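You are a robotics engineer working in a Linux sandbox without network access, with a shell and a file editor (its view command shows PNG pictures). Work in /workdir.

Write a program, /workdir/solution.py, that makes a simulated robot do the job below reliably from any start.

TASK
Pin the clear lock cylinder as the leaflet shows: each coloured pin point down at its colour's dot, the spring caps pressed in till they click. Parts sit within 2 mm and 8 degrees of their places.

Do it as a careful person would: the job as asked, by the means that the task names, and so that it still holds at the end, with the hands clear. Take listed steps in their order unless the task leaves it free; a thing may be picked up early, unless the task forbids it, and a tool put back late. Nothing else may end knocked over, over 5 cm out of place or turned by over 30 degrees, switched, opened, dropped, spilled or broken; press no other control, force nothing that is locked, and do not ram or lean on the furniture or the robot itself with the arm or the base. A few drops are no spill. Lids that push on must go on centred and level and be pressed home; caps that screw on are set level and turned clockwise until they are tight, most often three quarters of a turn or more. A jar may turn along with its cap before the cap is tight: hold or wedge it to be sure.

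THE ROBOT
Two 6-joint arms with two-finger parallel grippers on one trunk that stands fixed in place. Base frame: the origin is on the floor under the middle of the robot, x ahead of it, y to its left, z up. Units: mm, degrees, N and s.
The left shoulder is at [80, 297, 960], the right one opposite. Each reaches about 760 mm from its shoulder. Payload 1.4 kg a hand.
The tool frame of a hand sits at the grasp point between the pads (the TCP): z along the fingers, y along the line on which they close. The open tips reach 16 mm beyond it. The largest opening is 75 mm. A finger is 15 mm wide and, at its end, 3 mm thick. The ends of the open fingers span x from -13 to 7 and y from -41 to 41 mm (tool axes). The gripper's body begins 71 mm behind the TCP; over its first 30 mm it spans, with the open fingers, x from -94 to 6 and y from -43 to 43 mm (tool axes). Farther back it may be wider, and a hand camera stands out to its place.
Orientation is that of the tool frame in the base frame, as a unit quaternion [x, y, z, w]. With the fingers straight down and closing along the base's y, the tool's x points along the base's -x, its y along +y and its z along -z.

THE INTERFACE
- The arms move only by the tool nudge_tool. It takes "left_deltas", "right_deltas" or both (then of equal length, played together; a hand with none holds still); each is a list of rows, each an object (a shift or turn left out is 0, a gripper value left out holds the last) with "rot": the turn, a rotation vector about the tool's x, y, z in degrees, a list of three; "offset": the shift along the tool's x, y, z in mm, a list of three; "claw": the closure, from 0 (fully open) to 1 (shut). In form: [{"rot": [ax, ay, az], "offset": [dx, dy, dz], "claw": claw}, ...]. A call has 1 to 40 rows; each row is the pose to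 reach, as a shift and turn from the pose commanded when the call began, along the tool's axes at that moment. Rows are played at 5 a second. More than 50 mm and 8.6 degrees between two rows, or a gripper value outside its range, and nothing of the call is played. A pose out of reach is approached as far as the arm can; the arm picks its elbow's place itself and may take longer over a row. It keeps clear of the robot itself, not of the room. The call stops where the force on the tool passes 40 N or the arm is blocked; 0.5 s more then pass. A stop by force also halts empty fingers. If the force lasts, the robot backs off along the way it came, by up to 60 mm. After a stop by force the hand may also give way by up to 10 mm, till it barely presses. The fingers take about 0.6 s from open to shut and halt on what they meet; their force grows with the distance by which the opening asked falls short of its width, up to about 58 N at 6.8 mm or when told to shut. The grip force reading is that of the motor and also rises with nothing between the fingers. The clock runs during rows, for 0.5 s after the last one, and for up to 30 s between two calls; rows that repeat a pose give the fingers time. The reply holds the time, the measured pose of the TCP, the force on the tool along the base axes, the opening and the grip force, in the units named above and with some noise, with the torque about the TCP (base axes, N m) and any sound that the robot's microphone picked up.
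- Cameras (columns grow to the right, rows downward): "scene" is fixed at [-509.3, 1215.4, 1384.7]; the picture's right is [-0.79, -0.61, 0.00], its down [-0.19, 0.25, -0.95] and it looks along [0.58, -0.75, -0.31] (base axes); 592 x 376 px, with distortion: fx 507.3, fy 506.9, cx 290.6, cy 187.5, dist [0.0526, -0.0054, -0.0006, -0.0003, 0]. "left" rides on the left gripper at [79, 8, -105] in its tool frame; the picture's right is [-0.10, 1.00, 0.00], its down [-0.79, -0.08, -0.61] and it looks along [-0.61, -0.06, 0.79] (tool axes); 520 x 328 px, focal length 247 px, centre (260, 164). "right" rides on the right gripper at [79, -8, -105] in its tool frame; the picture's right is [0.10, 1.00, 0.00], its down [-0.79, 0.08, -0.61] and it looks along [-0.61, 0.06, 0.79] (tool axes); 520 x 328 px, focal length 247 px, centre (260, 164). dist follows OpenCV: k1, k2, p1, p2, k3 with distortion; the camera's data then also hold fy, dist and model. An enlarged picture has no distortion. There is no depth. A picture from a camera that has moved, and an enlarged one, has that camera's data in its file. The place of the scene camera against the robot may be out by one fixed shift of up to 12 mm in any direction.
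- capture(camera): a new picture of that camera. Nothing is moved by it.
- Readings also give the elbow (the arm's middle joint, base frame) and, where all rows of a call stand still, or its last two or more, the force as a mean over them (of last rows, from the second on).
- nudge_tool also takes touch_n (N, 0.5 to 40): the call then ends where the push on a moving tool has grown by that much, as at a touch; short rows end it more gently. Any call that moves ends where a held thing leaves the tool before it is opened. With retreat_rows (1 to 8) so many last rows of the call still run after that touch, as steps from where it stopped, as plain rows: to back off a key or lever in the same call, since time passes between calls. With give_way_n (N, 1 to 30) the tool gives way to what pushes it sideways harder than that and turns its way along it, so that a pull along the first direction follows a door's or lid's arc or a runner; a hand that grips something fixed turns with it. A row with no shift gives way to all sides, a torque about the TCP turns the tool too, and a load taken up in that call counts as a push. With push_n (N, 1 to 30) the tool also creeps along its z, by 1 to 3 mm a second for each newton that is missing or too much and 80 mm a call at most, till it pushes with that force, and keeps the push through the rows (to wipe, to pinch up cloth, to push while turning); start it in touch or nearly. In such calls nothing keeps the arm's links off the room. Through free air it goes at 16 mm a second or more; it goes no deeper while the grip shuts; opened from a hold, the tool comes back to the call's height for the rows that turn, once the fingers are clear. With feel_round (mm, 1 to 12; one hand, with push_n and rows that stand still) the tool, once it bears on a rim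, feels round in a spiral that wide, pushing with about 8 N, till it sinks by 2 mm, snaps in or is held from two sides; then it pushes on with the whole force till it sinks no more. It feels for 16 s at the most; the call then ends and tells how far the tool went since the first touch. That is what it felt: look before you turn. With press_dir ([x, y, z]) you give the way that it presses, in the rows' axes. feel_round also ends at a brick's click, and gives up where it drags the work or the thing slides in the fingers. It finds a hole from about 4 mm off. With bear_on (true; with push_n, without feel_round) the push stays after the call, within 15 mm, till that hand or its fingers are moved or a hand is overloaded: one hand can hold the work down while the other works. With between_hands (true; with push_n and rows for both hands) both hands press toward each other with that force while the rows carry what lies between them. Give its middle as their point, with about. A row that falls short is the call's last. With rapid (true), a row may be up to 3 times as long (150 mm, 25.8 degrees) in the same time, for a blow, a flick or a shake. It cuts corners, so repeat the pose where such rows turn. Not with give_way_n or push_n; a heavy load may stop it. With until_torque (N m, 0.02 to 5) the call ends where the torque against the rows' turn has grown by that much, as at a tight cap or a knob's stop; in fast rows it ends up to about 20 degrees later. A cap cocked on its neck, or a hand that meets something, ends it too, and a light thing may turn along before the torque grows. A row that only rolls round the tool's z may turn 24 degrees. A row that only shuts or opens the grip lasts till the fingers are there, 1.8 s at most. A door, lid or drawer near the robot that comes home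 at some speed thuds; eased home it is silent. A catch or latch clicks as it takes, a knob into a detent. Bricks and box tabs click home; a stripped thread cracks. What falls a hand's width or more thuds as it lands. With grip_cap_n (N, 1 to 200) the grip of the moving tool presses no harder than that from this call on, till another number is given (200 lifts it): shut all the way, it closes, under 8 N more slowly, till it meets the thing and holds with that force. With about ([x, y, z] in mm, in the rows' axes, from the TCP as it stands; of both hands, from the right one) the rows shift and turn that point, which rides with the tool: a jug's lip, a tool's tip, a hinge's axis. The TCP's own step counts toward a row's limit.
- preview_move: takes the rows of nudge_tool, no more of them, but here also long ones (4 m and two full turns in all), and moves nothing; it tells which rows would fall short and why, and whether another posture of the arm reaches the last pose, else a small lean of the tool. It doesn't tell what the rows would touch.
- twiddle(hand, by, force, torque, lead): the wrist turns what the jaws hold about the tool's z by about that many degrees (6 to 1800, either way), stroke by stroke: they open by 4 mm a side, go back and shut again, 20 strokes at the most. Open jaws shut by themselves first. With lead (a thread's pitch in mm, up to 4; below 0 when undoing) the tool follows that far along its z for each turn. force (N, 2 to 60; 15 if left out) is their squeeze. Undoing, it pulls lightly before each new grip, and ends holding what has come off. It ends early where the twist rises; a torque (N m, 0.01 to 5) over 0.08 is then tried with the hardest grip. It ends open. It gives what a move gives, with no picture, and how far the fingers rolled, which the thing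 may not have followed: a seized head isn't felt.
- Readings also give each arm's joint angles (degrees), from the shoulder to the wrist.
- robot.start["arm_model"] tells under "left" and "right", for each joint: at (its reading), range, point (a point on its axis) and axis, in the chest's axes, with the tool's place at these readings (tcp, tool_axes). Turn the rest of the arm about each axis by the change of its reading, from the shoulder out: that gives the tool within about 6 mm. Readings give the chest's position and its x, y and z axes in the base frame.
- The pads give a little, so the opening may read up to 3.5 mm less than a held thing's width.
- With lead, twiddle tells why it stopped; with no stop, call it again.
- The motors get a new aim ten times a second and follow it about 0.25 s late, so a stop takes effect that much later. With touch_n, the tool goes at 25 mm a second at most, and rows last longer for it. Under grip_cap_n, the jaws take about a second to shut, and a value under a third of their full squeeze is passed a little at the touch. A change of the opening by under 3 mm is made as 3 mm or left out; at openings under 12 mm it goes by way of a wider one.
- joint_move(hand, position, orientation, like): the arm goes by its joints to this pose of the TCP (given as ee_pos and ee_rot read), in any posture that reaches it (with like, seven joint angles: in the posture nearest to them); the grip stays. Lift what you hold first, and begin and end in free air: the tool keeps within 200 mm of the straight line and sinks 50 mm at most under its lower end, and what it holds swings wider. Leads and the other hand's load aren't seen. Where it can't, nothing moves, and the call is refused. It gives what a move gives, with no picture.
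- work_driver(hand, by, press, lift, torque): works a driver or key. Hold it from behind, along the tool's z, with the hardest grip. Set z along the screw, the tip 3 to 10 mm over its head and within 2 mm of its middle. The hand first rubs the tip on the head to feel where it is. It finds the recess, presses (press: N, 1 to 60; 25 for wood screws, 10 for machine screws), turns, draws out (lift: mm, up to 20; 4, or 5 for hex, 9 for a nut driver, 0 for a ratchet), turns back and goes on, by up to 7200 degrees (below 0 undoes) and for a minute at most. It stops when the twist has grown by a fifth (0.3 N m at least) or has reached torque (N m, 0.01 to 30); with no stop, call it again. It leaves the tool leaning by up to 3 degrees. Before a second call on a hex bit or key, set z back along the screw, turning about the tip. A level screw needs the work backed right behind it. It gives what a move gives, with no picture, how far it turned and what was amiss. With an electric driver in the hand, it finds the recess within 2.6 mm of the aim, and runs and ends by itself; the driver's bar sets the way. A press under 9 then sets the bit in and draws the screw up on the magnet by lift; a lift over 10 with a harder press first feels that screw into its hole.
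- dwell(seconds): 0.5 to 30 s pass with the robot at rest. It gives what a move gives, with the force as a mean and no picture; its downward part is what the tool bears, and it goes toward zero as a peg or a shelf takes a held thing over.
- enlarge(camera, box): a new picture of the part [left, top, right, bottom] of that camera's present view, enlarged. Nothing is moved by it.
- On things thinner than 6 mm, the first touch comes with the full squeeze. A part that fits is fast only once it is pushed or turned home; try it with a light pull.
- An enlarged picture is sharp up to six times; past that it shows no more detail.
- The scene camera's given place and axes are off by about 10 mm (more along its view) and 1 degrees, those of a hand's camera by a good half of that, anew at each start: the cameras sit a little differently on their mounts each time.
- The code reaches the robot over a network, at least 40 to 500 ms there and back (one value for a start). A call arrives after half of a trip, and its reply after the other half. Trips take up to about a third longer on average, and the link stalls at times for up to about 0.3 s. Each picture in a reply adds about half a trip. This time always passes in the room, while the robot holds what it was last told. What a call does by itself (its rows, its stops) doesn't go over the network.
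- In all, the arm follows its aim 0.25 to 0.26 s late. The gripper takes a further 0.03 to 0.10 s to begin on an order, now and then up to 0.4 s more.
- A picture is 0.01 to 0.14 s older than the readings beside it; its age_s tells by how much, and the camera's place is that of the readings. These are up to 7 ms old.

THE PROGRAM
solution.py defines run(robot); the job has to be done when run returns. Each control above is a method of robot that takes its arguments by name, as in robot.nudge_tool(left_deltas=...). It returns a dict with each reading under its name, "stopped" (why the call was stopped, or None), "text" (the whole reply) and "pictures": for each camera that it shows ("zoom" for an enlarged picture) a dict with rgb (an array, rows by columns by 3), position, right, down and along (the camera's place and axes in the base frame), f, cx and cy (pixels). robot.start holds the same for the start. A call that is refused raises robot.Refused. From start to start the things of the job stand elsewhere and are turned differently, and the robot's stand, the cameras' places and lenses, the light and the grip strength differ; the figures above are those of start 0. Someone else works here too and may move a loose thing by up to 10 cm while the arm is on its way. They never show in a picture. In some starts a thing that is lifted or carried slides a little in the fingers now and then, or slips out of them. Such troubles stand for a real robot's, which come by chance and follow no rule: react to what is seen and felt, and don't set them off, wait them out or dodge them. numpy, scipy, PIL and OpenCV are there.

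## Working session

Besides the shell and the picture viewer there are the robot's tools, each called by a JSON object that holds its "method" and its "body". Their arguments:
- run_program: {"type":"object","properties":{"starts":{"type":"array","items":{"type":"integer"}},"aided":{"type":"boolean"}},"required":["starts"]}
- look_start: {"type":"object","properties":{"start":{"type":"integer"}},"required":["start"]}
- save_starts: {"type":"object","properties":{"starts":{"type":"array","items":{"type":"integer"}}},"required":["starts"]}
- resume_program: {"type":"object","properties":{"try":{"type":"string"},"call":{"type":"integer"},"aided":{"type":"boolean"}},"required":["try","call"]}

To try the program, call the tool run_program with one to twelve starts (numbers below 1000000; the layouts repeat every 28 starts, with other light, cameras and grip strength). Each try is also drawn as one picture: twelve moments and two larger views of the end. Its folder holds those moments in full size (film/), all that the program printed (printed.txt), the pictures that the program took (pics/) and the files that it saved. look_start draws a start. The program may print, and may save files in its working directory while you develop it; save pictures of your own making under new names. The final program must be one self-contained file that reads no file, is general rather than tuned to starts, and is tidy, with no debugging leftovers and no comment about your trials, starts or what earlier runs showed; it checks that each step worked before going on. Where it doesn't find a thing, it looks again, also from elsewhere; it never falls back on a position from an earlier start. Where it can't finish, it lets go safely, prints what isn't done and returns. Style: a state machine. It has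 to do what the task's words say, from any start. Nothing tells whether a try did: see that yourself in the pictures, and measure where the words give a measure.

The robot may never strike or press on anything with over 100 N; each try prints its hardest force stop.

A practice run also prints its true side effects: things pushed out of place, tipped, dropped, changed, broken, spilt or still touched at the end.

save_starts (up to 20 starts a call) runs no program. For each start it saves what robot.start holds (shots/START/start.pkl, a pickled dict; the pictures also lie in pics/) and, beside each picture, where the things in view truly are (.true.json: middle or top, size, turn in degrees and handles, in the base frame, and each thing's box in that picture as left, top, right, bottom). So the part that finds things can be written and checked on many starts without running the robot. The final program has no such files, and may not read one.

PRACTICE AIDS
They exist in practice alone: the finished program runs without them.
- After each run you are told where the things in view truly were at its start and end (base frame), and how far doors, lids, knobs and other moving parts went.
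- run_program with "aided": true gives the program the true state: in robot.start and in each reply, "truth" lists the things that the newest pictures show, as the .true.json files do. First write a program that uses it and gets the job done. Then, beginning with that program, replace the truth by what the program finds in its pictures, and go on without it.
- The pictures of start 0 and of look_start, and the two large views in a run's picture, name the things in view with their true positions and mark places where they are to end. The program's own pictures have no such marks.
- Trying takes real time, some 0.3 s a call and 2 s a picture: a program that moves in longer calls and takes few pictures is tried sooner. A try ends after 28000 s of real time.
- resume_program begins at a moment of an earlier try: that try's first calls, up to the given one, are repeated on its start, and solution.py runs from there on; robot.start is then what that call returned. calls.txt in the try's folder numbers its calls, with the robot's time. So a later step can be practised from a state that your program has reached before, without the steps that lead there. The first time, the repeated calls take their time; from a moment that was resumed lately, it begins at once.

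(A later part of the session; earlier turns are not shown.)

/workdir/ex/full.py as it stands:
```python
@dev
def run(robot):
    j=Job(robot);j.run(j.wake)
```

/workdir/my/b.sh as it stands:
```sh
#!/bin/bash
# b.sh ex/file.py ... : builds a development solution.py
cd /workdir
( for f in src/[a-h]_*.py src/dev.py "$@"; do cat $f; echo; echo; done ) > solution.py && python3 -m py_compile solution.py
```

```bash
cd /workdir; cat src/d_arm.py; cat my/final.py; cat my/ed.py; ls -la runs/048_start2025 runs/047_start2016; ls -d sur/*/ | head; ls shots | head -40
```

```text
# ---------------------------------------------------------------- one arm

STIFFNESS = np.radians([80, 80, 80, 12, 12, 12])       # N m for each degree of a joint
FRICTION = np.array([.26, .28, .4, .5, .5, .42])       # degrees by which a joint trails its aim
WEIGHT = dict(core=3., key=1.1)


class Trouble(Exception):
    """A step did not work out."""


def read_camera(picture):
    axes = Rotation.from_matrix(np.array([picture[k] for k in ('right', 'down', 'along')]).T)
    return pose(axes.as_matrix(), picture['position'])


class Arm:
    """One arm with its camera: learns where the hand truly is and moves it in the kit's frame."""

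    # What the arm's readings leave out: joint zeros, camera mount, shoulder place, sag,
    # play, and a remainder that fades as the joints move on.
    ZERO, MOUNT, SHOULDER, SAG, PLAY, REST = (slice(6 * k, 6 * k + 6) for k in range(6))
    USUAL = np.r_[np.zeros(18), 0, .05, .02, .5, .4, 0, -.17, -.05, 0, -.03, -.03, -.06, np.zeros(6)]
    DOUBT = np.r_[.6, .6, .6, 3, 3, 3, 5, 5, 6, 1, 1, 1, 15, 15, 15, .4, .4, 4,
                  .001, .05, .1, .3, .3, .001, .08, .03, .03, .04, .04, .04,
                  .12, .05, .05, .1, .1, .1]

    def __init__(self, robot, name):
        self.robot, self.name = robot, name
        self.side = 1 if name == 'left' else -1
        start = robot.start
        first_joint = np.array(start['arm_model'][name]['point'][0]) * (1, 1, 0)
        self.shoulder = pose(at=np.round(start['chest position']) + first_joint)
        self.home = np.array([45 * self.side, 0, 100, 70, 0, 0.])
        self.unlearn()
        self.way, self.lag, self.friction = np.zeros(6), np.zeros(6), FRICTION
        self.q = self.aim = self.joints(start)
        self.gap = start[name + '_finger_gap']
        self.reply = start
        self.mount = inv(self.read_pose(start)) @ read_camera(start['pictures'][name])
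        self.wide = View(start['pictures'][name])
        self.knows_fingers = self.knows_aim = self.crept = False
        self.held = None                            # the part in the fingers, in the tool's frame
        self.lost = None                            # the last one, where it left them unasked
        self.shunned = []                           # poses of the tool in which a step has failed
        self.sounds = ''
        self.other = None

    # ---- readings

    def read_pose(self, reply):
        return pose(Rotation.from_quat(reply[self.name + '_ee_rot']).as_matrix(),
                    reply[self.name + '_ee_pos'])

    def joints(self, reply):
        """The joint angles, made finer by the tool's pose in the same reply."""
        a, s = reply[self.name + '_joint angles'], self.side
        q = np.array([-s * a[0], a[1], a[3], a[4], s * (a[5] - 90), -s * a[6]])
        model, read = self.shoulder @ forward(q), self.read_pose(reply)
        weight = 1 / np.array([.08, .08, .08, .04, .04, .04])
        miss = weight * np.r_[read[:3, 3] - model[:3, 3], turn_of(read @ inv(model))]
        slopes = jacobian(q) * weight[:, None]
        return q + np.linalg.solve(slopes.T @ slopes + np.eye(6) / .035**2, slopes.T @ miss)

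    def note(self, reply):
        q = self.joints(reply)
        moved = q - self.q
        self.way = np.clip(self.way + moved * (np.abs(moved) > .04) / .15, -1, 1)
        keep = np.ones(len(self.errors))
        keep[self.REST] = np.exp(-.003 - np.abs(moved) / 3 - np.abs(moved).max() / 20)
        self.errors = self.errors * keep
        self.spread = self.spread * np.outer(keep, keep) + np.diag((1 - keep**2) * self.DOUBT**2)
        self.q, self.gap, self.reply = q, reply[self.name + '_finger_gap'], reply
        self.sounds += str(reply.get('heard') or '')
        self.friction = FRICTION + (0, .07, 0, 0, 0, 0) * np.abs(gravity_torque(q))
        self.lag = self.aim + self.droop(q) - q

    def strain(self):
        """How far each joint is held off its aim, beyond what friction explains."""
        return self.lag - np.clip(self.lag, -1.3 * self.friction, 1.3 * self.friction)

    def give(self, q, point, force):
        """How far the joints yield to a force (N, in the kit's axes) on a point of the tool."""
        return np.degrees(force @ self.root[:3, :3] @ jacobian(q, point)[:3]) / 1000 / STIFFNESS

    def droop(self, q):
        if self.held is None or self.held.small:
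            return np.zeros(6)
        return self.give(q, self.held.middle, -WEIGHT[self.held.kind] * EZ)

    # ---- where the hand truly is

    def bent(self, q, errors, torque):
        return (q + errors[self.ZERO] + errors[self.SAG] * torque + errors[self.PLAY] * self.way
                + errors[self.REST] - .07 * self.strain())

    def camera(self, errors=None, torque=None):
        errors = self.errors if errors is None else errors
        torque = gravity_torque(self.q) if torque is None else torque
        return (self.in_kit @ twist(errors[self.SHOULDER]) @ forward(self.bent(self.q, errors, torque))
                @ self.mount @ twist(errors[self.MOUNT]))

    @property
    def root(self):
        return self.in_kit @ twist(self.errors[self.SHOULDER])

    @property
    def lens(self):
        """The camera's pose in the tool's frame."""
        return self.mount @ twist(self.errors[self.MOUNT])

    def tool(self, q=None):
        """The true pose of the tool, now or at other joint readings."""
        q = self.q if q is None else q
        return self.root @ forward(self.bent(q, self.errors, gravity_torque(q)))

    def load(self):
        """The held part in the kit's frame."""
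        return self.held.moved(self.tool())

    def solve(self, tool):
        """The joint readings at which the tool truly has a pose (roughly, for a stack of poses)."""
        q = inverse(inv(self.root) @ tool)
        near = q - self.errors[self.ZERO] if q.ndim == 1 and not np.isnan(q).any() else self.q
        return q - self.bent(0, self.errors, gravity_torque(near))

    def camera_slopes(self):
        torque = gravity_torque(self.q)
        back = inv(self.camera(torque=torque))
        steps = np.array([back @ self.camera(self.errors + .001 * e, torque)
                          for e in np.eye(len(self.errors))])
        return np.c_[steps[:, :3, 3], np.degrees(steps[:, (2, 0, 1), (1, 2, 0)])].T / .001

    def unlearn(self):
        self.in_kit, self.errors, self.spread = None, self.USUAL.copy(), np.diag(self.DOUBT**2)

    def learn(self, seen, information):
        """Takes a camera pose, found with this much information, into the arm's errors."""
        noise = inv(information + 1e-6 * np.eye(6)) + np.diag([.1, .1, .1, .02, .02, .02])**2
        before = self.errors
        for _ in range(3):
            slopes, step = self.camera_slopes(), inv(self.camera()) @ seen
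            miss = np.r_[step[:3, 3], turn_of(step)]
            gain = self.spread @ slopes.T @ inv(slopes @ self.spread @ slopes.T + noise)
            self.errors = before + gain @ (miss + slopes @ (self.errors - before))
            if norm(miss) < 3:
                break
        self.spread = self.spread - gain @ slopes @ self.spread
        self.spread = (self.spread + self.spread.T) / 2

    # ---- looking

    def view_of(self, picture):
        self.crept |= stride(read_camera(picture), self.read_pose(self.reply) @ self.mount) > 2.3
        margin = 1 if self.knows_fingers else 8
        hidden = [apply(inv(self.lens), hull) for hull in hand_hulls(self.gap, margin)]
        return View(picture, None if self.in_kit is None else self.camera(), hidden)

    def snap(self):
        return self.view_of(self.robot.capture(camera=self.name)['pictures'][self.name])

    def enlarge(self, pixel, times):
        half = self.wide.size / times / 2
        middle = np.clip(pixel, half, self.wide.size - half)
        box = np.rint(np.r_[middle - half, middle + half]).astype(int).tolist()
        return self.view_of(self.robot.enlarge(camera=self.name, box=box)['pictures']['zoom'])

    def panorama(self):
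        """The whole view at twice the detail, put together from its enlarged quarters."""
        w, h = (self.wide.size // 2).tolist()
        tiles = [[self.robot.enlarge(camera=self.name, box=[x, y, x + w, y + h])['pictures']['zoom']
                  for x in (0, w)] for y in (0, h)]
        whole = joined(*[joined(upper['rgb'], lower['rgb']) for upper, lower in zip(*tiles)])
        return self.view_of(dict(tiles[0][0], rgb=whole))

    def close_up(self, point, span):
        """An enlarged view, span mm high, round a point."""
        wide = self.wide
        wide.camera = self.camera()
        return self.enlarge(wide.project(point), np.clip(wide.size[1] / span / wide.scale(point), 1.2, 6))

    def at_rest(self, take):
        """The views that take() returns, taken again if the arm has moved since its last readings."""
        for _ in range(3):
            self.crept = False
            views = take()
            if not self.crept:
                break
            self.note(self.robot.dwell(seconds=1))
        return views

    def locate(self, views, rods=()):
        """Corrects the hand's place by views taken just now; tells how well they matched the kit."""
        slopes, camera = self.camera_slopes(), self.camera()
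        spread = slopes @ self.spread @ slopes.T + np.diag([.15, .15, .15, .03, .03, .03])**2
        for widen, enough in ((1, .4), (12, .52)):
            x, information, share, lock = fit_camera(views, camera, spread * widen, rods, .3 * widen)
            if share > enough:
                break
        else:
            return 0
        if widen > 1:
            self.spread[self.REST, self.REST] += widen * np.diag(self.DOUBT[self.REST]**2)
        unbiased = x + np.linalg.solve(information + 1e-3 * np.eye(6), inv(spread * widen) @ x)
        self.learn(camera @ twist(unbiased), information)
        Lock.frame = lock
        for view in views:
            view.camera = self.camera()
        return share

    def learn_fingers(self):
        """Finds how the camera sits on the hand from the fingers' outline, open and shut."""
        views = []
        for gap in (FULL_GAP, 20):
            self.grip(gap)
            views.append(self.enlarge((260, 185), 2.2))
            views[-1].free[:], views[-1].gap = 1, self.gap
        spread = self.spread[self.MOUNT, self.MOUNT]
        x, information, share = fit_edges(
            views, lambda eye, x, view: finger_edges(view.gap),
            lambda x, view: inv(self.mount @ twist(self.errors[self.MOUNT] + x)), spread)
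        if share > .5:
            noise = inv(information + 1e-6 * np.eye(6)) + np.diag([.3, .1, .3, .02, .02, .02])**2
            gain = self.spread[:, self.MOUNT] @ inv(spread + noise)
            self.errors = self.errors + self.spread[:, self.MOUNT] @ inv(spread) @ x
            self.spread = self.spread - gain @ self.spread[self.MOUNT]
            self.knows_fingers = True

    # ---- moving

    def anchor(self):
        """Makes the present pose the commanded one, so that the aim is known exactly."""
        here = self.shoulder @ forward(self.q)
        self.aim, self.knows_aim = self.q, True
        try:
            self.note(self.robot.joint_move(
                hand=self.name, position=here[:3, 3].tolist(),
                orientation=Rotation.from_matrix(here[:3, :3]).as_quat().tolist(),
                like=self.reply[self.name + '_joint angles']))
        except self.robot.Refused:
            self.knows_aim = False

    def play(self, aims, gap=None, **options):
        """Sends joint aims as rows, the fingers going to gap at the end; tells whether all were played."""
        aims = [row for a, b in zip([self.aim, *aims], aims)
                for row in np.linspace(a, b, 2 + int(stride(forward(a), forward(b)) / 45))[1:]]
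        for first in range(0, len(aims), 40):
            batch, back = aims[first:first + 40], inv(forward(self.aim))
            steps = [back @ forward(aim) for aim in batch]
            rows = [dict(rot=turn_of(s).tolist(), offset=s[:3, 3].tolist()) for s in steps]
            if gap is not None and first + 40 >= len(aims):
                for row in rows[-3:]:
                    row['claw'] = float(np.clip(1 - gap / FULL_GAP, 0, 1))
            reply = self.robot.nudge_tool(**{self.name + '_deltas': rows}, **options)
            self.aim = batch[-1]
            self.note(reply)
            self.other.note(reply)
            cut_short = reply['stopped'] or 'short by' in reply['text']
            for arm in (self.other, self):
                # A stop takes the aims of both arms away.
                if cut_short or not arm.knows_aim:
                    arm.anchor()
            if self.held and self.gap < 2:
                self.lost, self.held = self.load(), None
                raise Trouble(f'the {self.lost.kind} slipped out of the fingers')
            if cut_short:
                return False
        return True

    def follow(self, path, gap=None, push=np.zeros(6)):
        """Takes the joints along a path, aiming past it by what friction holds them back."""
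        aims, at = [], self.q
        lead = np.clip(self.lag / self.friction, -.5, .5)
        path = np.array(path)
        moving = np.abs(path - at).max(0) > .03
        for k, q in enumerate(path):
            ahead = path[min(k + 1, len(path) - 1)] - at
            lead = np.where(moving & (np.abs(ahead) > .01), np.sign(ahead), lead)
            aims.append(q - self.droop(q) + lead * self.friction + push)
            at = q
        return self.play(aims, gap)

    def travel(self, *stations, gap=None, pace=30):
        """Goes by the joints through other joint readings, easing in and out."""
        corners = np.vstack([np.linspace(a, b, 7)[:-1] for a, b in zip([self.q, *stations], stations)]
                            + [stations[-1]])
        poses = [forward(q) for q in corners]
        gone = np.cumsum([0, *map(stride, poses, poses[1:])])
        marks = gone[-1] * eased(gone[-1] / pace)
        return self.follow(np.array([np.interp(marks, gone, joint) for joint in corners.T]).T, gap)

    def route(self, goal, room):
        """Stations on a free way to other joint readings; room(q) is the clearance along a path."""
        ends = min(room(self.q[None])[0], 14), min(room(goal[None])[0], 14)
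        best, widest = [goal], -np.inf
        for lift, lower, home in [(0, 0, 0), (40, 0, 0), (0, 40, 0), (40, 40, 0), (100, 40, 0),
                                  (40, 100, 0), (160, 0, 0), (0, 160, 0), (160, 50, 0),
                                  (50, 160, 0), (160, 160, 0), (160, 160, 1)]:
            stations = [*self.risen(self.q, lift), *[self.home] * home,
                        *self.risen(goal, lower)[::-1], goal]
            path = np.vstack([np.linspace(a, b, 3 + int(np.abs(a - b).max() / 2))
                              for a, b in zip([self.q, *stations], stations)])
            tips = np.array([forward(q)[:3, 3] for q in path])
            wanted = np.minimum(14, np.minimum(ends[0] - 1.5 + .1 * norm(tips - tips[0]),
                                               ends[1] - 1.5 + .1 * norm(tips - tips[-1])))
            spare = (room(path) - wanted).min()
            if spare > widest:
                best, widest = stations, spare
            if spare >= 0:
                break
        if widest < -8:
            raise Trouble(f'no free way for the {self.name} hand')
        return best

    def risen(self, q, height):
        """Joint readings on the way up from others, drawing in where the arm is too short."""
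        stations, tool = [], forward(q)
        for _ in range(0, height, 20):
            tool = shifted(tool, 20 * EZ)
            for _ in range(12):
                if joint_room(inverse(tool)) > 0:
                    q = inverse(tool)
                    break
                tool = shifted(tool, -4 * unit(tool[:3, 3] * (1, 1, 0)))
            else:
                q = np.clip(q - (0, 2.5, 0, 0, 0, 0), JOINT_LOW, JOINT_HIGH)
                tool = forward(q)
            stations.append(q)
        return stations

    def balls(self):
        """The whole arm as it stands, for the other arm to keep clear of."""
        return np.vstack([carried(self.tool(), hand_balls(self.gap)[-41:]),
                          carried(self.tool(), np.array([[-10, 0, -12, 22 + self.gap / 3]])),
                          link_balls(self.root, self.q)])

    def glide(self, goal, pace=12, gap=None, push=np.zeros(6)):
        """Takes the tool along a straight line to a pose."""
        here = self.tool()
        rows = max(norm(goal[:3, 3] - here[:3, 3]) / pace, norm(turn_of(inv(here) @ goal)) / 4)
        path = [self.solve(between(here, goal, s)) for s in eased(rows)]
        if joint_room(np.array(path)).min() < -2.5:
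            raise Trouble(f'the {self.name} hand cannot reach')
        return self.follow(path, gap, push)

    def miss(self, goal, point):
        here = self.tool()
        return np.r_[apply(goal, point) - apply(here, point), turn_of(goal @ inv(here))]

    def trim(self, goal, point=(0, 0, 0), within=(.6, .6, 1.2), turned=1.2, tries=6):
        """Works a point of the tool to its goal with the few joints that serve best.

        A joint at rest jumps when it breaks free, so each one that moves adds some scatter.
        """
        weight = 1 / np.r_[within, np.broadcast_to(turned, 3)]
        extra = np.zeros(6)
        for _ in range(tries):
            miss = self.miss(goal, point) * weight
            if np.abs(miss).max() < 1:
                return True
            axes = np.kron(np.eye(2), self.root[:3, :3])
            step = fewest_joints(axes @ jacobian(self.q, point) * weight[:, None], miss,
                                 .17 * self.friction)
            before, way = self.q, np.sign(step)
            extra = np.where(extra * way > 0, extra, 0)
            resting = np.clip(self.lag, -.5 * self.friction, .5 * self.friction)
            aim = self.q - self.droop(self.q) + np.where(way, step + way * self.friction + extra, resting)
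            if not self.play([aim - .5 * step, aim - .15 * step, aim]):
                return False
            extra += np.where((self.q - before) * way < .3 * np.abs(step), .2 * way * self.friction, 0)
        return np.abs(self.miss(goal, point) * weight).max() < 1

    def lean(self, rest, point, forces):
        """From the aim rest, leans a point of the tool on what it touches with each force in turn."""
        return self.play([rest + self.give(self.q, point, force) for force in forces])

    def grip(self, gap, force=200):
        self.play([self.aim], gap, grip_cap_n=force)


def stride(a, b):
    """The size of a step between two poses in mm, a degree counting as six."""
    return max(norm(a[:3, 3] - b[:3, 3]), 6 * norm(turn_of(inv(a) @ b)))


def eased(rows):
    """Shares of a way that would take so many rows at full pace, with a soft start and end."""
    count = int(np.ceil(rows)) + 3
    speed = np.minimum(1, np.minimum(np.arange(1, count + 1) / 2.5, np.arange(count, 0, -1) / 4.5))
    return np.cumsum(speed) / speed.sum()


def fewest_joints(slopes, miss, scatter):
    """The joint step with the least expected miss, counting each moved joint's scatter."""
    best, least = None, np.inf
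    for chosen in list(itertools.product((0, 1), repeat=6))[1:]:
        used = slopes * chosen
        step = np.linalg.solve(used.T @ used + .02 * np.eye(6), used.T @ miss)
        stuck = np.abs(step) < 1.2 * scatter
        cost = ((miss - used @ step)**2).sum() + ((used * scatter * (1 + stuck))**2).sum()
        if cost < least:
            best, least = step, cost
    return best


def sweeping(push, toward):
    """Forces that keep up a push while a sideways force grows, weaving from side to side."""
    share = np.linspace(0, 1, 13)[:, None]
    weave = .6 * np.sin(5 * np.pi * share) * np.cross(unit(push), toward)
    return [*(push + (.3 + .7 * share) * (toward + weave)), 1.5 * push, 1.5 * push]
import glob
files=sorted(glob.glob('/workdir/src/[a-h]_*.py'))+['/workdir/src/z_run.py']
open('/workdir/solution.py','w').write('\n\n\n'.join(open(f).read().strip('\n') for f in files)+'\n')
def ed(f,*pairs):
    f='/workdir/src/'+f if '/' not in f else f
    s=open(f).read()
    for a,b in zip(pairs[::2],pairs[1::2]):
        if isinstance(a,tuple):
            i=s.index(a[0]);j=len(s) if a[1] is None else s.index(a[1],i);s=s[:i]+b+s[j:]
        else:
            assert s.count(a)==1,(f,s.count(a),a)
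            s=s.replace(a,b)
    open(f,'w').write(s)
runs/047_start2016:
total 1668
drwxr-xr-x   2 agent agent    4096 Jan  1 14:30 .
drwxr-xr-x 189 agent agent    4096 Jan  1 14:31 ..
-rw-r--r--   1 agent agent   16936 Jan  1  1970 calls.txt
-rw-r--r--   1 agent agent 1549415 Jan  1  1970 film.png
-rw-r--r--   1 agent agent      69 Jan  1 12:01 printed.txt
-rw-r--r--   1 agent agent  122210 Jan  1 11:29 solution.py

runs/048_start2025:
total 12
drwxr-xr-x   3 agent agent 4096 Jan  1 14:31 .
drwxr-xr-x 189 agent agent 4096 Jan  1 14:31 ..
drwxr-xr-x   2 agent agent 4096 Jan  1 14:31 ck
0
1
10
11
12
13
14
15
16
17
18
19
2
20
21
22
23
24
25
26
27
28
29
3
30
31
4
5
56
57
6
7
8
9ls: cannot access 'sur/*/': No such file or directory
```

```bash
cd /workdir; cp solution.py my/final_048.py; cp -r src my/src_048; cat my/slips.py; cat my/s.sh; cat my/lib.py; cat my/pp.py; cat my/mock.py; ls sur | tail -40 | tr '\n' ' '; my/b.sh ex/full.py; df -h . | tail -1
```

```text
import glob,re,sys,collections
tot=collections.Counter();bad=collections.Counter()
for f in sorted(glob.glob('runs/03[3-9]*/out.txt')+glob.glob('runs/04*/out.txt')):
    L=open(f).read().split('\n');cur=None;out=[]
    for l in L:
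        if ' PLAN ' in l:
            if cur: out.append(cur)
            cur=dict(plan=l,gaps=[],slip=None,st='',grip=False)
        if not cur: continue
        m=re.search(r'== (\w+)',l)
        if m: cur['st']=m[1]
        m=re.search(r'gap ([\d.]+)',l)
        if m and (' tip ' in l or (cur['st']=='grasp' and ' grip ' in l)): cur['gaps'].append(float(m[1]))
        if 'slipped' in l: cur['slip']=cur['st']
        if 'missed' in l: cur['slip']='MISS'
    if cur: out.append(cur)
    for c in out:
        if not c['gaps']: continue
        k=re.search(r'PLAN (\w+)',c['plan'])[1];k=k if k in('core','key','driver','cap') else 'pin'
        t=re.search(r' t(\d+)\)',c['plan']);k+='' if not t else '_up' if int(t[1])<10 else '_ly'
        tot[k]+=1
        if c['slip'] or max(c['gaps'])-min(c['gaps'])>1:
            bad[k]+=bool(c['slip']);print(f[5:17],re.sub(r'\s+',' ',c['plan'])[:125],c['slip'],c['gaps'][:4])
print({k:(bad[k],tot[k]) for k in tot})
#!/bin/bash
for d in /workdir/runs/$1_start*; do echo "== $(basename $d) $(tail -1 $d/out.txt)"; awk '/^#[0-9]+/{n=$1} /Setback|Not done|pinned|STOP|REFUSED|Error|heard: [^s]/{print n, substr($0,1,150)}' $d/out.txt; done
import sys,os,pickle,glob,json,time
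sys.path.insert(0,'/workdir/my')
from mont import mont
for _f in sorted(glob.glob('/workdir/src/[a-h]_*.py')):
    exec(compile(open(_f).read(),_f,'exec'))
np.set_printoptions(precision=2,suppress=True,linewidth=220)
def mkview(d):
    v=View.__new__(View);v.__dict__.update(d);return v
def load(p): return pickle.load(open(p,'rb'))
def canvas(v,s=2): return cv2.resize(v.rgb[:,:,::-1].copy(),None,fx=s,fy=s,interpolation=cv2.INTER_CUBIC)
def dots(im,px,s=2,col=(0,255,0),r=1):
    for p in px:
        if np.abs(p).max()<1e4: cv2.circle(im,tuple(np.rint(((p+.5)*s-.5)*16).astype(int).tolist()),int(r*16),col,-1,cv2.LINE_AA,4)
def show(ims,cols,name='a'): cv2.imwrite('/workdir/my/%s.png'%name,mont(ims,cols))
def logs(d):
    f=open(d+'/log.pk','rb');o=[]
    while True:
        try:o.append(pickle.load(f))
        except Exception:return o
def ortho(views,o,u,w,ur,wr,s=4,step=10,gam=1):
    U,W=np.meshgrid(np.arange(ur[0],ur[1],1/s),np.arange(wr[1],wr[0],-1/s));P=np.array(o)+U[...,None]*u+W[...,None]*w
    im=np.zeros((*U.shape,3),np.uint8)
    for v in views:
        px=v.project(P);m=v.shows(px,0);im[m]=sample(v.rgb,px)[m][:,::-1]
    im=(255*(im/255.)**gam).astype(np.uint8)
    for a in range(-500,500,step):
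        for b in range(-500,500,step):
            if ur[0]<=a<ur[1] and wr[0]<b<=wr[1]: cv2.drawMarker(im,(int((a-ur[0])*s),int((wr[1]-b)*s)),(255,255,0),0,4)
        if ur[0]<=a<ur[1]: cv2.putText(im,str(a),(int((a-ur[0])*s)-8,10),0,.33,(255,100,0))
        if wr[0]<a<=wr[1]: cv2.putText(im,str(a),(0,int((wr[1]-a)*s)+3),0,.33,(255,100,0))
    return im
def overlay(v,parts,s=1,r=.7):
    im=canvas(v,s)
    for p in parts:
        rows=p.edges(apply(inv(p.frame),v.eye));P=apply(p.frame,rows[:,0]);P=P[~behind(P,v.eye,SCREENS)];dots(im,v.project(P),s,r=r)
    return im
def moves(d):
    Lg=logs(d);rb=type('R',(),dict(start=Lg[0][2]));A={n:Arm(rb,n) for n in('left','right')};out=dict(left=[],right=[])
    for i,(name,k,r) in enumerate(Lg):
        if name=='joint_move': a=A[k['hand']];a.aim=a.q;a.note(r)
        if name=='nudge_tool':
            for h,a in A.items():
                if h+'_deltas' in k:
                    aims=np.array([a.aim]+[inverse(forward(a.aim)@pose(turn(w['rot']),w['offset'])) for w in k[h+'_deltas']]);q0=a.q;a.aim=aims[-1];a.note(r)
                    out[h].append(dict(n=i,aims=aims,q0=q0,q=a.q,r=r))
    return out
def getarms(path):
    st,extra,n=load(path);arms=[]
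    for d in st:
        a=Arm.__new__(Arm);a.__dict__.update(d);a.wide=mkview(d['wide']);a.__dict__.pop('droop',None);a.sounds='';a.shunned=[];a.held=None if d['held'] is None else Part(*d['held']);a.note(a.reply);arms.append(a)
    arms[0].other,arms[1].other=arms[::-1]
    for a in arms: a.robot=type('R',(),dict(start=load('/workdir/shots/0/start.pkl')))
    return arms,extra
def views(d,lo=0,hi=1e9):
    f=open(d+'/views.pk','rb');o=[]
    while True:
        try:x=pickle.load(f)
        except Exception:return o
        if x['n']>hi: return o
        if x['n']>=lo: x['rgb']=cv2.imdecode(x['rgb'],1);x['free']=cv2.imdecode(x['free'],0);o.append(mkview(x))
def survey(k):
    d='/workdir/sur/%d'%k
    c='/workdir/sur/c%d.pkl'%k
    if not os.path.exists(c):
        pickle.dump([v.__dict__ for v in views(d) if v.size[0]>1000],open(c,'wb'))
    V=[mkview(x) for x in load(c)]
    return V,truth(k)
def truth(k):
    T={}
    for t in load('/workdir/sur/%d/ck_sur.pkl'%k)[1]: T[t['name'],tuple(t['centre'])]=t
    for f in glob.glob('/workdir/shots/%d/pics/*.true.json'%k)+glob.glob('/workdir/shots/%d/*.true.json'%k):
        J=json.load(open(f));J=J if isinstance(J,list) else J.get('things',[])
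        for t in J:
            if 'centre' in t and not any(t['name']==n and norm(np.subtract(c,t['centre']))<4 for n,c in T): T[t['name'],tuple(t['centre'])]=t
    T=list(T.values());key=[t for t in T if 'giant' in t['name']][0]
    o=np.array([key['centre'][0]-82,key['centre'][1]+181,740])
    kind=lambda n:{'cylinder':'core','giant':'key','spring':'cap'}.get(n.split()[0],n.split()[0])
    return [dict(t,at=np.array(t['centre'])-o,kind=kind(t['name'])) for t in T]
def crop(v,P,span=50,n=100):
    w=unit(P-v.eye);r=unit(np.cross(w,EZ) if abs(w[2])<.999 else EX);d=np.cross(w,r)
    g=(np.arange(n)-n/2+.5)*span/n;G=P+g[None,:,None]*r+g[:,None,None]*d
    return sample(v.rgb,v.project(G))[:,:,::-1].copy()
def world(k):
    arms,_=getarms('/workdir/sur/%d/ck_sur.pkl'%k)
    P=[Part(kind,f) for s,kind,f in load('/workdir/sur/w%d.pkl'%k)]
    if k==11:
        P=[p for p in P if norm(p.middle-(-171,62,12))>5]+[Part.at('cap',(-163,58,15),unit([-.75,.5,-.41]))]
    return arms,P
class _U(pickle.Unpickler):
    def persistent_load(s,i): return globals().get(i)
def jl(run,n,name=''):
    j,n,name,Lock.frame=_U(open(sorted(glob.glob('/workdir/runs/%s/ck/%04d_*%s'%(run,n,name)))[0],'rb')).load();return j
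def cks(run): return [(int(os.path.basename(f)[:4]),os.path.basename(f)[9:],f) for f in sorted(glob.glob('/workdir/runs/%s/ck/*'%run))]
def jf(f):
    j,n,name,Lock.frame=_U(open(f,'rb')).load();return j
def overlay(v,parts,s=1,r=.7):
    im=canvas(v,s)
    for p in parts:
        rows=p.edges(apply(inv(p.frame),v.eye));P=apply(p.frame,rows[:,0]);px=v.project(P[~screened(P,v.eye)]);dots(im,px[v.shows(px)],s,r=r)
    return im
exec(open('/workdir/my/lib.py').read())
def pics(run):
    return {int(os.path.basename(f).split('_')[0]):f for f in glob.glob('/workdir/runs/%s/pics/*.png'%run)}
def lab(f,t=None,s=1):
    im=cv2.resize(cv2.imread(f)[::-1,::-1],None,fx=s,fy=s,interpolation=cv2.INTER_AREA).copy();cv2.putText(im,t or os.path.basename(f)[:-4],(5,20),0,.6,(0,255,0),2);return im
# dry run of the state machine with perfect moves and stubbed vision
exec(open('/workdir/my/lib.py').read())
cv2.setNumThreads(1)
import traceback
def play(self,aims,gap=None,**o):
    N[0]+=1;self.aim=aims[-1];self.q=np.array(aims[-1]);self.lag=np.zeros(6);self.friction=np.full(6,.01)
    assert np.isfinite(aims).all()
    self.sounds="snap"
    if gap is not None: self.gap=max(gap,J.plan.grip.width-1.5) if ST[0]=='grasp' else gap
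    return True
Arm.play=play;Arm.anchor=lambda s:None;Arm.locate=lambda *a,**k:True
Arm.snap=Arm.panorama=lambda s:V[0];Arm.close_up=lambda s,*a:V[0]
Arm.lean=lambda s,r,p,f:s.glide(shifted(s.tool(),3*unit(f[-1])));Arm.give=lambda s,*a:np.zeros(6)
Part.fit=lambda s,*a,**k:(Part(s.kind,s.frame),.9)
def discord(*a): return np.zeros(1)
def dot_colours(v): return tuple('green purple orange red yellow blue'.split()),1
def seen_in_lock(part,views): return True
for k in map(int,sys.argv[1:]):
    arms,P=world(k);V,_=survey(k);t0=time.time();N=[0];ST=[''];out=[]
    Leaflet.frame=load('/workdir/my/leaf.pkl')[k];J=Job(arms[0].robot);J.arms=arms;J.loose=P;J.arm=arms[1]
    for a in arms: a.lost=None;a.shunned=[];a.sounds=""
    s=J.read_dots
    while s:
        ST[0]=s.__name__
        try:
            s=s()
            if s==J.approach and (J.plan.cost>20 or J.plan.site.name=='mat' or ST[0]=='rescue' or J.part.kind=='core'): p=J.part;out.append('%s(%d,%d h%d t%d):%s%.0fw%d%s'%(p.kind,*p.middle[:2],heading(p.axis),angle(p.axis,EZ),J.plan.arm.name[0],J.plan.cost,J.plan.grip.width,'>' if J.plan.site.name=='mat' else ''))
        except Trouble as t:
            out.append('[%s: %s]'%(ST[0],t));J.setbacks+=1;s=J.recover if J.setbacks<3 else None
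        if len(out)>15: break
    print(k,'%.0fs'%(time.time()-t0),N,len(J.clicked),' | '.join(out),flush=True)
k23.pkl k24.pkl k25.pkl k26.pkl k27.pkl k3.pkl k4.pkl k5.pkl k6.pkl k7.pkl k8.pkl k9.pkl w0.pkl w1.pkl w10.pkl w11.pkl w12.pkl w13.pkl w14.pkl w15.pkl w16.pkl w17.pkl w18.pkl w19.pkl w2.pkl w20.pkl w21.pkl w22.pkl w23.pkl w24.pkl w25.pkl w26.pkl w27.pkl w3.pkl w4.pkl w5.pkl w6.pkl w7.pkl w8.pkl w9.pkl /dev/vda        252G   19G   63G  23% /
```

{"method": "run_program", "body": {"starts": [2025]}}

```text
start 2025: the program ran to its end; ended at 1506 s after 752 calls; force stops 0; side effects: none; picture: runs/049_start2025/film.png
truly, at the start (base frame, mm): cylinder core middle [395.0, -204.0, 780.0], turned -90.0 degrees; giant key middle [582.0, -181.0, 780.0], turned -90.0 degrees; green key pin middle [411.0, 199.0, 763.0], turned 64.0 degrees; driver pin middle [533.0, 346.0, 750.0], turned 56.0 degrees; purple key pin middle [476.0, 163.0, 768.0], turned 41.0 degrees; driver pin middle [498.0, 250.0, 761.0], turned -150.0 degrees; orange key pin middle [472.0, 352.0, 754.0], turned -44.0 degrees; driver pin middle [506.0, 193.0, 761.0], turned 167.0 degrees; red key pin middle [380.0, 387.0, 750.0], turned 137.0 degrees; driver pin middle [563.0, 318.0, 761.0], turned 37.0 degrees; yellow key pin middle [341.0, 260.0, 762.0], turned -176.0 degrees; driver pin middle [583.0, 240.0, 761.0], turned -90.0 degrees; blue key pin middle [468.0, 222.0, 766.0], turned 74.0 degrees; driver pin middle [623.0, 204.0, 761.0], turned 177.0 degrees; spring cap middle [330.0, 122.0, 754.0], turned -178.0 degrees; spring cap middle [343.0, 93.0, 757.0], turned 139.0 degrees
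truly, at the end (base frame, mm): cylinder core middle [495.0, 31.0, 798.0], turned -90.0 degrees; giant key middle [495.0, -1.0, 793.0], turned -90.0 degrees; green key pin middle [495.0, 86.0, 810.0], turned 51.0 degrees; driver pin middle [495.0, 86.0, 833.0], turned 15.0 degrees; purple key pin middle [495.0, 67.0, 806.0], turned 51.0 degrees; driver pin middle [495.0, 31.0, 833.0], turned -179.0 degrees; orange key pin middle [495.0, 49.0, 809.0], turned -36.0 degrees; driver pin middle [495.0, 14.0, 833.0], turned 145.0 degrees; red key pin middle [495.0, 31.0, 813.0], turned 86.0 degrees; driver pin middle [496.0, 49.0, 833.0], turned 17.0 degrees; yellow key pin middle [495.0, 13.0, 812.0], turned 172.0 degrees; driver pin middle [495.0, -5.0, 833.0], turned -121.0 degrees; blue key pin middle [495.0, -4.0, 807.0], turned 41.0 degrees; driver pin middle [495.0, 67.0, 833.0], turned 148.0 degrees; spring cap middle [495.0, 85.0, 863.0], turned 160.0 degrees; spring cap middle [495.0, 67.0, 863.0], turned 133.0 degrees
```

```bash
cd /workdir; my/s.sh 049; grep -n "PLAN key" -A60 runs/049_start2025/out.txt | cut -c1-220 | head -150
```

```text
== 049_start2025 calls 752 real 1843 cpu 146
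#667 Setback: the cap lies otherwise than was thought
#676 #676 STOP stopped in row 6 (right hand): the held thing left the tool; the commanded pose is now the measured one []
#676 Setback: the cap slipped out of the fingers
#751 The cylinder is pinned.
92:#172 PLAN key(82.2,-181.2,44.9 [-0.  -0.2  0.1]) right bore None cost 6.88 2.0 1.02 w 63.65 73.65 z [ 0.42 -0.78 -0.45] [-4. 49. 85. 14. 29.  9.]
93-#172 == approach t=362
94-#176   loc right OK 0.77 [-0.1  1.1 -0.6] lock [0.1 0.1 0.1]
95-#176   fit 0.81 (0.81 1) key(82.6,-181.3,44.7 [-0.2 -0.9 -0. ]) d [ 0.5 -0.1 -0.1] [-0.2 -0.1  0.6]
96-#176 == grasp t=367
97-#177     glide pad [  81.7 -250.    38. ] miss [ 1.3  2.5  0.7 -0.2 -0.5  0.3] F [1.7, -0.4, 0.0] gap 73.4
98-#179     trim pad [  83.5 -248.1   38.3] miss [-0.5  0.6  0.4 -0.4  0.2  0. ] F [-0.1, -0.4, 0.4] gap 73.4
99-#180     grip pad [  83.1 -245.9   39.6] F [0.1, 0.0, 1.7] gap 61.6
100-#181     glide tip [ 81.9 -80.2  86.6] [-0.2 -0.7  0.2] F [-0.4, -0.4, -2.1] gap 61.6
101-#181 == carry t=380
102-#183   loc right OK 0.73 [-0.1  0.5 -0.3] lock [0.  0.1 0. ]
103-#185   fit 0.89 (0.89 1) key(12.9,60.1,40.1 [  -8.5 -148.8  -41.7]) d [ 0.3 -0.9  3. ] [-0.7 -0.2 -1. ]
104-#185 == slide_in t=382
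105-#186     glide tip [ -4.4 -53.4  59.5] [0.1 0.2 0.1] F [2.7, -1.4, -2.3] gap 61.6
106-#188     trim tip [ -5.3 -45.3  59.5] [0.1 0.1 0.6] F [1.3, -0.3, -2.2] gap 61.6
107-#189     glide tip [ -5.4 -38.9  58.6] [0.1 0.3 0.1] F [1.0, -0.2, -1.8] gap 61.6
108-#190     lean tip [ -5.6 -32.9  64.6] [ 0.9 -0.5  0.4] F [0.3, 0.0, -1.2] gap 61.6
109-#191     glide tip [ -5.9 -19.6  65.3] [ 1.2 -0.3  0.5] F [-2.2, -0.7, -0.5] gap 61.6
110-#192     glide tip [-6.2  0.1 65. ] [ 1.4 -0.   0.5] F [-0.7, -0.5, 0.6] gap 61.6
111-#193     glide tip [-5.9 23.4 60.4] [ 0.6 -0.   0.2] F [-0.8, -0.7, -1.1] gap 61.6
112-#194     glide tip [-6.8 46.5 60.1] [ 0.5 -0.1  0.2] F [-1.6, -1.1, -1.9] gap 61.6
113-#195     glide tip [-6.5 68.4 60. ] [0.5 0.1 0.1] F [-2.0, -1.5, -0.7] gap 61.6
114-#196     glide tip [-7.1 88.7 60.2] [ 0.3 -0.3  0.3] F [-1.5, -0.7, -1.1] gap 61.6
115-#197     glide tip [-6.8 88.7 60.5] [ 0.3 -0.3  0.3] F [-0.2, -0.3, -0.1] gap 61.6
116-#198     grip pad [ -5.4 -78.4  55.3] F [-1.2, -2.0, -0.6] gap 73.5
117-#199     glide pad [ -30.8 -101.6   95.1] miss [ 1.  -3.1  1.7  0.1 -0.1 -0.1] F [2.2, 1.0, -0.4] gap 73.6
118-#199 == push_home t=414
119-#200     grip pad [ -33.5 -102.1   95.1] F [2.0, 0.3, -1.5] gap 0.0
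120-#202     glide pad [  -6.5 -106.    48.3] miss [ 0.6 -1.   1.8 -0.4 -0.1  0.1] F [-2.3, -2.7, -0.3] gap 0.0
121-#203     lean pad [  -7.1 -103.3   48.2] F [-4.3, -2.1, -0.3] gap 0.0
122-#204     glide pad [  -9.7 -117.2   46. ] miss [ 2.5 -1.1  2.3  0.3 -0.3 -0.4] F [5.5, 3.1, -1.2] gap 0.0
123-#204 == check_seat t=428
124-#207   loc right OK 0.84 [0.7 0.5 1.4] lock [0.  0.1 0. ]
125-#207   fit 0.45 (0.45 21) core(-5.0,31.4,58.4 [0.  0.  0.1]) d [-0.1  0.2 -0.4] [ 0.  0. -0.]
126-#207   fit 0.69 (0.69 1) key(-5.5,-0.6,57.7 [ 0.1 -0.1 -0.1]) d [-0.5  0.7 -1.1] [ 0.1 -0.1  0.1]
127-#207 == choose t=432
128-#207 PLAN blue(-32.1,222.1,26.8 h-59 t0) left hole 5 cost 0.22 0.2 0.01 w 12 22 z [ 0.5   0.   -0.87] [ -9.  32. 114.   8.  -2.  -0.]
129-#207 == approach t=432
130-#209     grip pad [-256.3  506.3  251.8] F [0.1, 0.3, 0.4] gap 22.3
131-#212   loc left OK 0.88 [ 0.4 -0.1  0.4] lock [-0.1  0.   0.1]
132-#212   fit 0.85 (0.85 1) blue(-32.3,222.0,26.8 h-44 t0) d [-0.1 -0.1  0.1] [0.  0.1 0. ]
133-#212   discord [0.02]
134-#212 == grasp t=445
135-#213     glide pad [-31.3 222.4  33.2] miss [ 1.4 -0.9  2.  -0.3 -0.4 -0.2] F [-0.1, -0.7, 1.2] gap 22.3
136-#218     trim pad [-30.9 221.1  34.2] miss [ 1.   0.4  1.   0.1 -0.7 -0.5] F [-2.3, 0.7, 0.6] gap 22.3
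137-#219     grip pad [-30.7 221.2  34.4] F [-1.5, 0.6, -0.4] gap 10.4
138-#220     glide tip [-32.4 221.7  41.9] [-0.3 -0.1] F [0.6, -0.8, -0.5] gap 10.4
139-#220 == carry t=460
140-#223   loc left OK 0.77 [ 0.2 -0.1 -0.3] lock [-0.2  0.  -0. ]
141-#224   fit 0.77 (0.77 37) blue(5.1,0.0,17.8 h-179 t150) d [0.3 0.  0.1] [0.  0.6 0. ]
142-#224 == drop_in t=464
143-#225     glide tip [ -6.8  -3.  133.5] [ 0.4 -0.2] F [2.4, -1.4, 0.1] gap 10.4
144-#226     trim tip [ -6.4  -3.8 133.7] [0.5 0.1] F [-0.5, -0.4, -0.3] gap 10.4
145-#227     glide tip [ -5.3  -4.7 130.8] [-0.1  0. ] F [2.5, -1.1, -0.4] gap 10.4
146-#228     lean tip [ -5.7  -4.8 122.6] [ 0.2 -0. ] F [-1.8, 1.4, 0.5] gap 10.4
147-#229     glide tip [ -5.6  -4.5 123.3] [ 0.1 -0.1] F [2.6, -1.5, 1.1] gap 10.4
148-#230     grip pad [ -4.2  -5.3 146.5] F [2.5, -1.0, -0.1] gap 22.6
149-#231     glide pad [ -5.   -5.1 169.3] miss [ 0.8 -0.3  2.1 -0.3 -0.3  0.2] F [-1.4, -0.1, -1.5] gap 22.6
150-#231 == choose t=481
151-#231 PLAN green(-89.0,199.0,23.6 h-112 t0) left hole 0 cost 0.24 0.0 0.01 w 12 22 z [ 0.42  0.   -0.91] [-15.  27. 122.  10.  -0.  -5.]
152-#231 == approach t=481
```

```bash
cd /workdir; grep -n "^#67[0-9]\|^#68\|^#69\|^#70[0-9]" -A0 runs/049_start2025/out.txt | cut -c1-230 | head -70; ls runs/*/out.txt | wc -l; grep -h "left the tool" runs/*/out.txt runs/*/calls.txt | sed 's/.*stopped in/stopped in/' | cut -c1-40 | sort | uniq -c | sort -rn | head -30; sed -n 178,184p runs/049_start2025/calls.txt; cat ex/r.py ex/h.py | head -60
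```

```text
628:#671   loc right OK 0.86 [-0.5  0.5  0.2] lock [-0.  -0.1  0. ]
629:#671   fit 0.72 (0.72 35) cap(-86.6,-168.4,18.0 h0 t84) d [ 0.1  0.1 -0. ] [-0.4 -0.4  0. ]
630:#671   discord [0.]
631:#671 == grasp t=1322
632:#672     glide pad [ -72.6 -170.4   21.9] miss [ 0.4  1.8  0.1  0.  -0.5  0.1] F [0.2, -0.6, 1.2] gap 26.0
633:#673     trim pad [ -72.6 -169.2   21.1] miss [ 0.4  0.6  0.9 -0.  -0.3 -0. ] F [0.3, -0.1, 0.1] gap 26.0
634:#674     glide pad [ -72.7 -167.8   19.9] miss [ 0.5 -0.8  0.4 -0.  -0.1  0.3] F [2.0, 1.1, -1.8] gap 26.0
635:#675     grip pad [ -73.7 -167.9   19.6] F [2.7, -0.6, 0.1] gap 14.4
636:#676 STOP stopped in row 6 (right hand): the held thing left the tool; the commanded pose is now the measured one []
--
638:#678 == recover t=1343
639:#679 == survey t=1345
640:#684   loc right OK 0.93 [-0.1  0.1 -0.4] lock [ 0.  0. -0.]
641:#690   loc right OK 0.85 [ 0.4  0.2 -0.2] lock [ 0.  0. -0.]
642:#695   loc right OK 0.77 [0.1 0.3 0.3] lock [ 0.  0. -0.]
643:#695 SELECT {'cap': 1} 0.37 cap44
644:#695 LOOSE {} cap(-87.1,-165.5,18.1 h-2 t84)
645:#695 == rescue t=1372
646:#695 == choose t=1372
647:#695 PLAN cap(-87.1,-165.5,18.1 h-2 t84) right mat None cost 13.82 7 0.83 w 37 47 z [ 0. -1. -0.] [ 30.  34. 110.  26.  -3. -57.]
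648:#695 == approach t=1372
649:#699   loc right OK 0.88 [-0.6 -0.5  0.1] lock [-0.  0. -0.]
650:#699   fit 0.76 (0.76 1) cap(-86.9,-165.5,18.1 h-2 t84) d [ 0.2 -0.  -0. ] [0.4 0.6 0. ]
651:#699   discord [0.03]
652:#699 == grasp t=1394
653:#700     glide pad [ -92.5 -166.    42.2] miss [ 3.3  1.5  1.2  0.4 -0.8  0.2] F [-0.9, -0.6, 0.6] gap 47.3
654:#701     trim pad [ -88.2 -164.1   42.3] miss [-0.9 -0.4  1.1  0.1  0.2 -0. ] F [0.1, -0.2, 1.9] gap 47.3
655:#702     glide pad [ -88.5 -163.9   19.1] miss [ 1.5 -0.6  0.5  0.  -0.1 -0.2] F [-1.5, -0.7, 0.5] gap 47.3
656:#704     trim pad [ -88.  -164.7   19.4] miss [ 1.   0.2  0.1  0.2  0.  -0. ] F [-0.4, -0.3, 0.7] gap 47.3
657:#705     grip pad [ -86.4 -164.4   19.1] F [-0.2, 0.2, 2.1] gap 35.4
658:#706     glide tip [-106.7 -165.8   43.3] [57.  -2.2] F [0.1, 1.2, -2.2] gap 35.4
659:#706 == carry t=1408
660:#708   loc right OK 0.85 [-0.2  0.1  0.4] lock [-0.  0. -0.]
661:#709   fit 0.74 (0.74 37) cap(1.4,0.3,12.3 h-89 t90) d [ 0.6  0.3 -1.1] [-0.3 -0.3  0. ]
662:#709 == lay_down t=1410
148
      4 stopped in row 6 (left hand): the held t
      3 stopped in row 9 (right hand): the held 
      3 stopped in row 6 (right hand): the held 
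      2 stopped in row 8 (right hand): the held 
      2 stopped in row 8 (left hand): the held t
      2 stopped in row 11 (right hand): the held
      1 stopped in row 7 (right hand): the held 
      1 stopped in row 4 (right hand): the held 
      1 stopped in row 4 (left hand): the held t
      1 stopped in row 25 (right hand): the held
      1 stopped in row 19 (right hand): the held
      1 stopped in row 14 (left hand): the held 
178 373.6 s nudge_tool
179 375.1 s nudge_tool
180 376.9 s nudge_tool
181 379.9 s nudge_tool
182 382.2 s nudge_tool
183 382.5 s capture
184 383.1 s enlarge
import glob as _g
CASES={}
@dev
def run(robot):
    t=robot.start['time']
    for run_,n,upto in eval(open('/workdir/ex/cases').read()):
        for l in open('/workdir/runs/%s/out.txt'%run_):
            if l.startswith('#%d == '%n) and abs(float(l.split('t=')[1])-t)<3: break
        else: continue
        break
    j,s=resume(run_,n);count=[0];f=j.fitted
    def fitted(self,c):
        count[0]+=1;_f(self,c)
    _f=Job.fitted;Job.fitted=fitted;_c=Job.choose
    def choose(self): return self.finish if count[0]>=upto else _c(self)
    Job.choose=choose
    j.run(s)
def inhand(a): return Part(a.held.kind,a.tool()@a.held.frame)
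def measure(a,S,spans,about=None,keep=True,look=True):
    if look: a.look()
    part=inhand(a)
    vs=[x.close_up(apply(part.frame,(0,0,z)),s) for x,z,s in spans]
    if len(vs)>1:
        p,sh=part.fit([v for v,s in zip(vs,spans) if s[0] is a],np.diag(S)**2,about);D('  own only',sh,p.tip,ang(p.frame,p))
    p,sh=part.fit(vs,np.diag(S)**2,about);d=inv(part.frame)@p.frame
    D('measure',p.kind,a.match,sh,'shift',d[:3,3],turn_of(d),'tip',p.tip,ang(p.frame,p));draw(p.kind,vs,[p])
    if keep: a.held=Part(p.kind,inv(a.tool())@p.frame)
    return p
def ang(f,p): return np.degrees(f[:2,2]) if p.small else turn_of(f[:3,:3]@ALONG_BORE.T)
def st(a,txt=''):
    p=inhand(a);D(txt,'tip',p.tip,ang(p.frame,p),'lag',a.lag,a.reply[a.name+'_ft_force'],a.gap)
def settle(a):
    k=np.arange(14)[:,None];a.play(list(a.q-a.droop(a.q)+a.friction*2.2*(1-k/13)*np.where(k//2%2,1,-1)))
def truth_parts(T):
    out=[]
    for t in T:
        k=t['name'].split()[0];k=dict(spring='cap',giant='key',cylinder='core').get(k,k)
        if k in('key','core'): continue
        ax=turn([0,0,t['yaw']+90])@turn([0,t['tilt'],0])@EZ
        p=Part.at(k,t['at'],ax)
        if t['tilt']<5 and k!='cap': p.frame[2,3]=ground(p.tip)
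        out.append(p)
    return out
def allrods(parts,but=None): return [r for p in parts if p is not but for r in p.rods()]
def own(p,sxy,sz,sa):
    Rm=np.kron(np.eye(2),p.frame[:3,:3]);return Rm.T@np.diag([sxy,sxy,sz,.5,.5,sa])**2@Rm
def small(arms,part,parts,k,force=200,stop=False):
    rods=allrods(parts,part);site=hole(LOCK_X,CHAMBERS[k],LOCK_TOP)
    pls=[p for p in [best_plan(a,part,site,rods) for a in arms] if p];pl=min(pls,key=lambda p:p.cost);a=pl.arm;o=a.other
    D('PLAN',part.kind,a.name,pl.cost,pl.grip.cost,a.solve(pl.pick),a.solve(pl.put),sink_of(pl.grip.frame))
    if np.abs(o.q-o.home).max()>5: o.travel(*o.route(o.home,roomf(o,a,rods,o.gap)))
    go(a,o,rods+part.rods(),shifted(pl.pick,28*EZ),opening(pl.grip));a.look()
    v=a.close_up(part.middle,50);p,sh=part.fit([v],own(part,1.5,.3,3));D('pre',a.match,sh,p.middle-part.middle);draw('pre',[v],[p])
    G=pose(swing(part.axis,p.axis),p.middle)@shifted(pl.pick,-part.middle)
    a.glide(G,5);a.trim(G,(0,0,9),(1,1,1),2);D('miss',a.miss(G,(0,0,9)));a.held=Part(p.kind,inv(a.tool())@G@inv(pl.grip.frame));a.grip(0,force);st(a,'gripped')
    a.held.frame[1,3]=0
    a.glide(shifted(G,32*EZ),6)
    F=pl.put@inv(pl.grip.frame);F[:3,3]=site.mouth
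    def goal(h):
        f=F@pl.grip.frame@a.held.frame;return pose(swing(f[:3,2],EZ)@f[:3,:3],site.mouth+h*EZ)@inv(a.held.frame)
```

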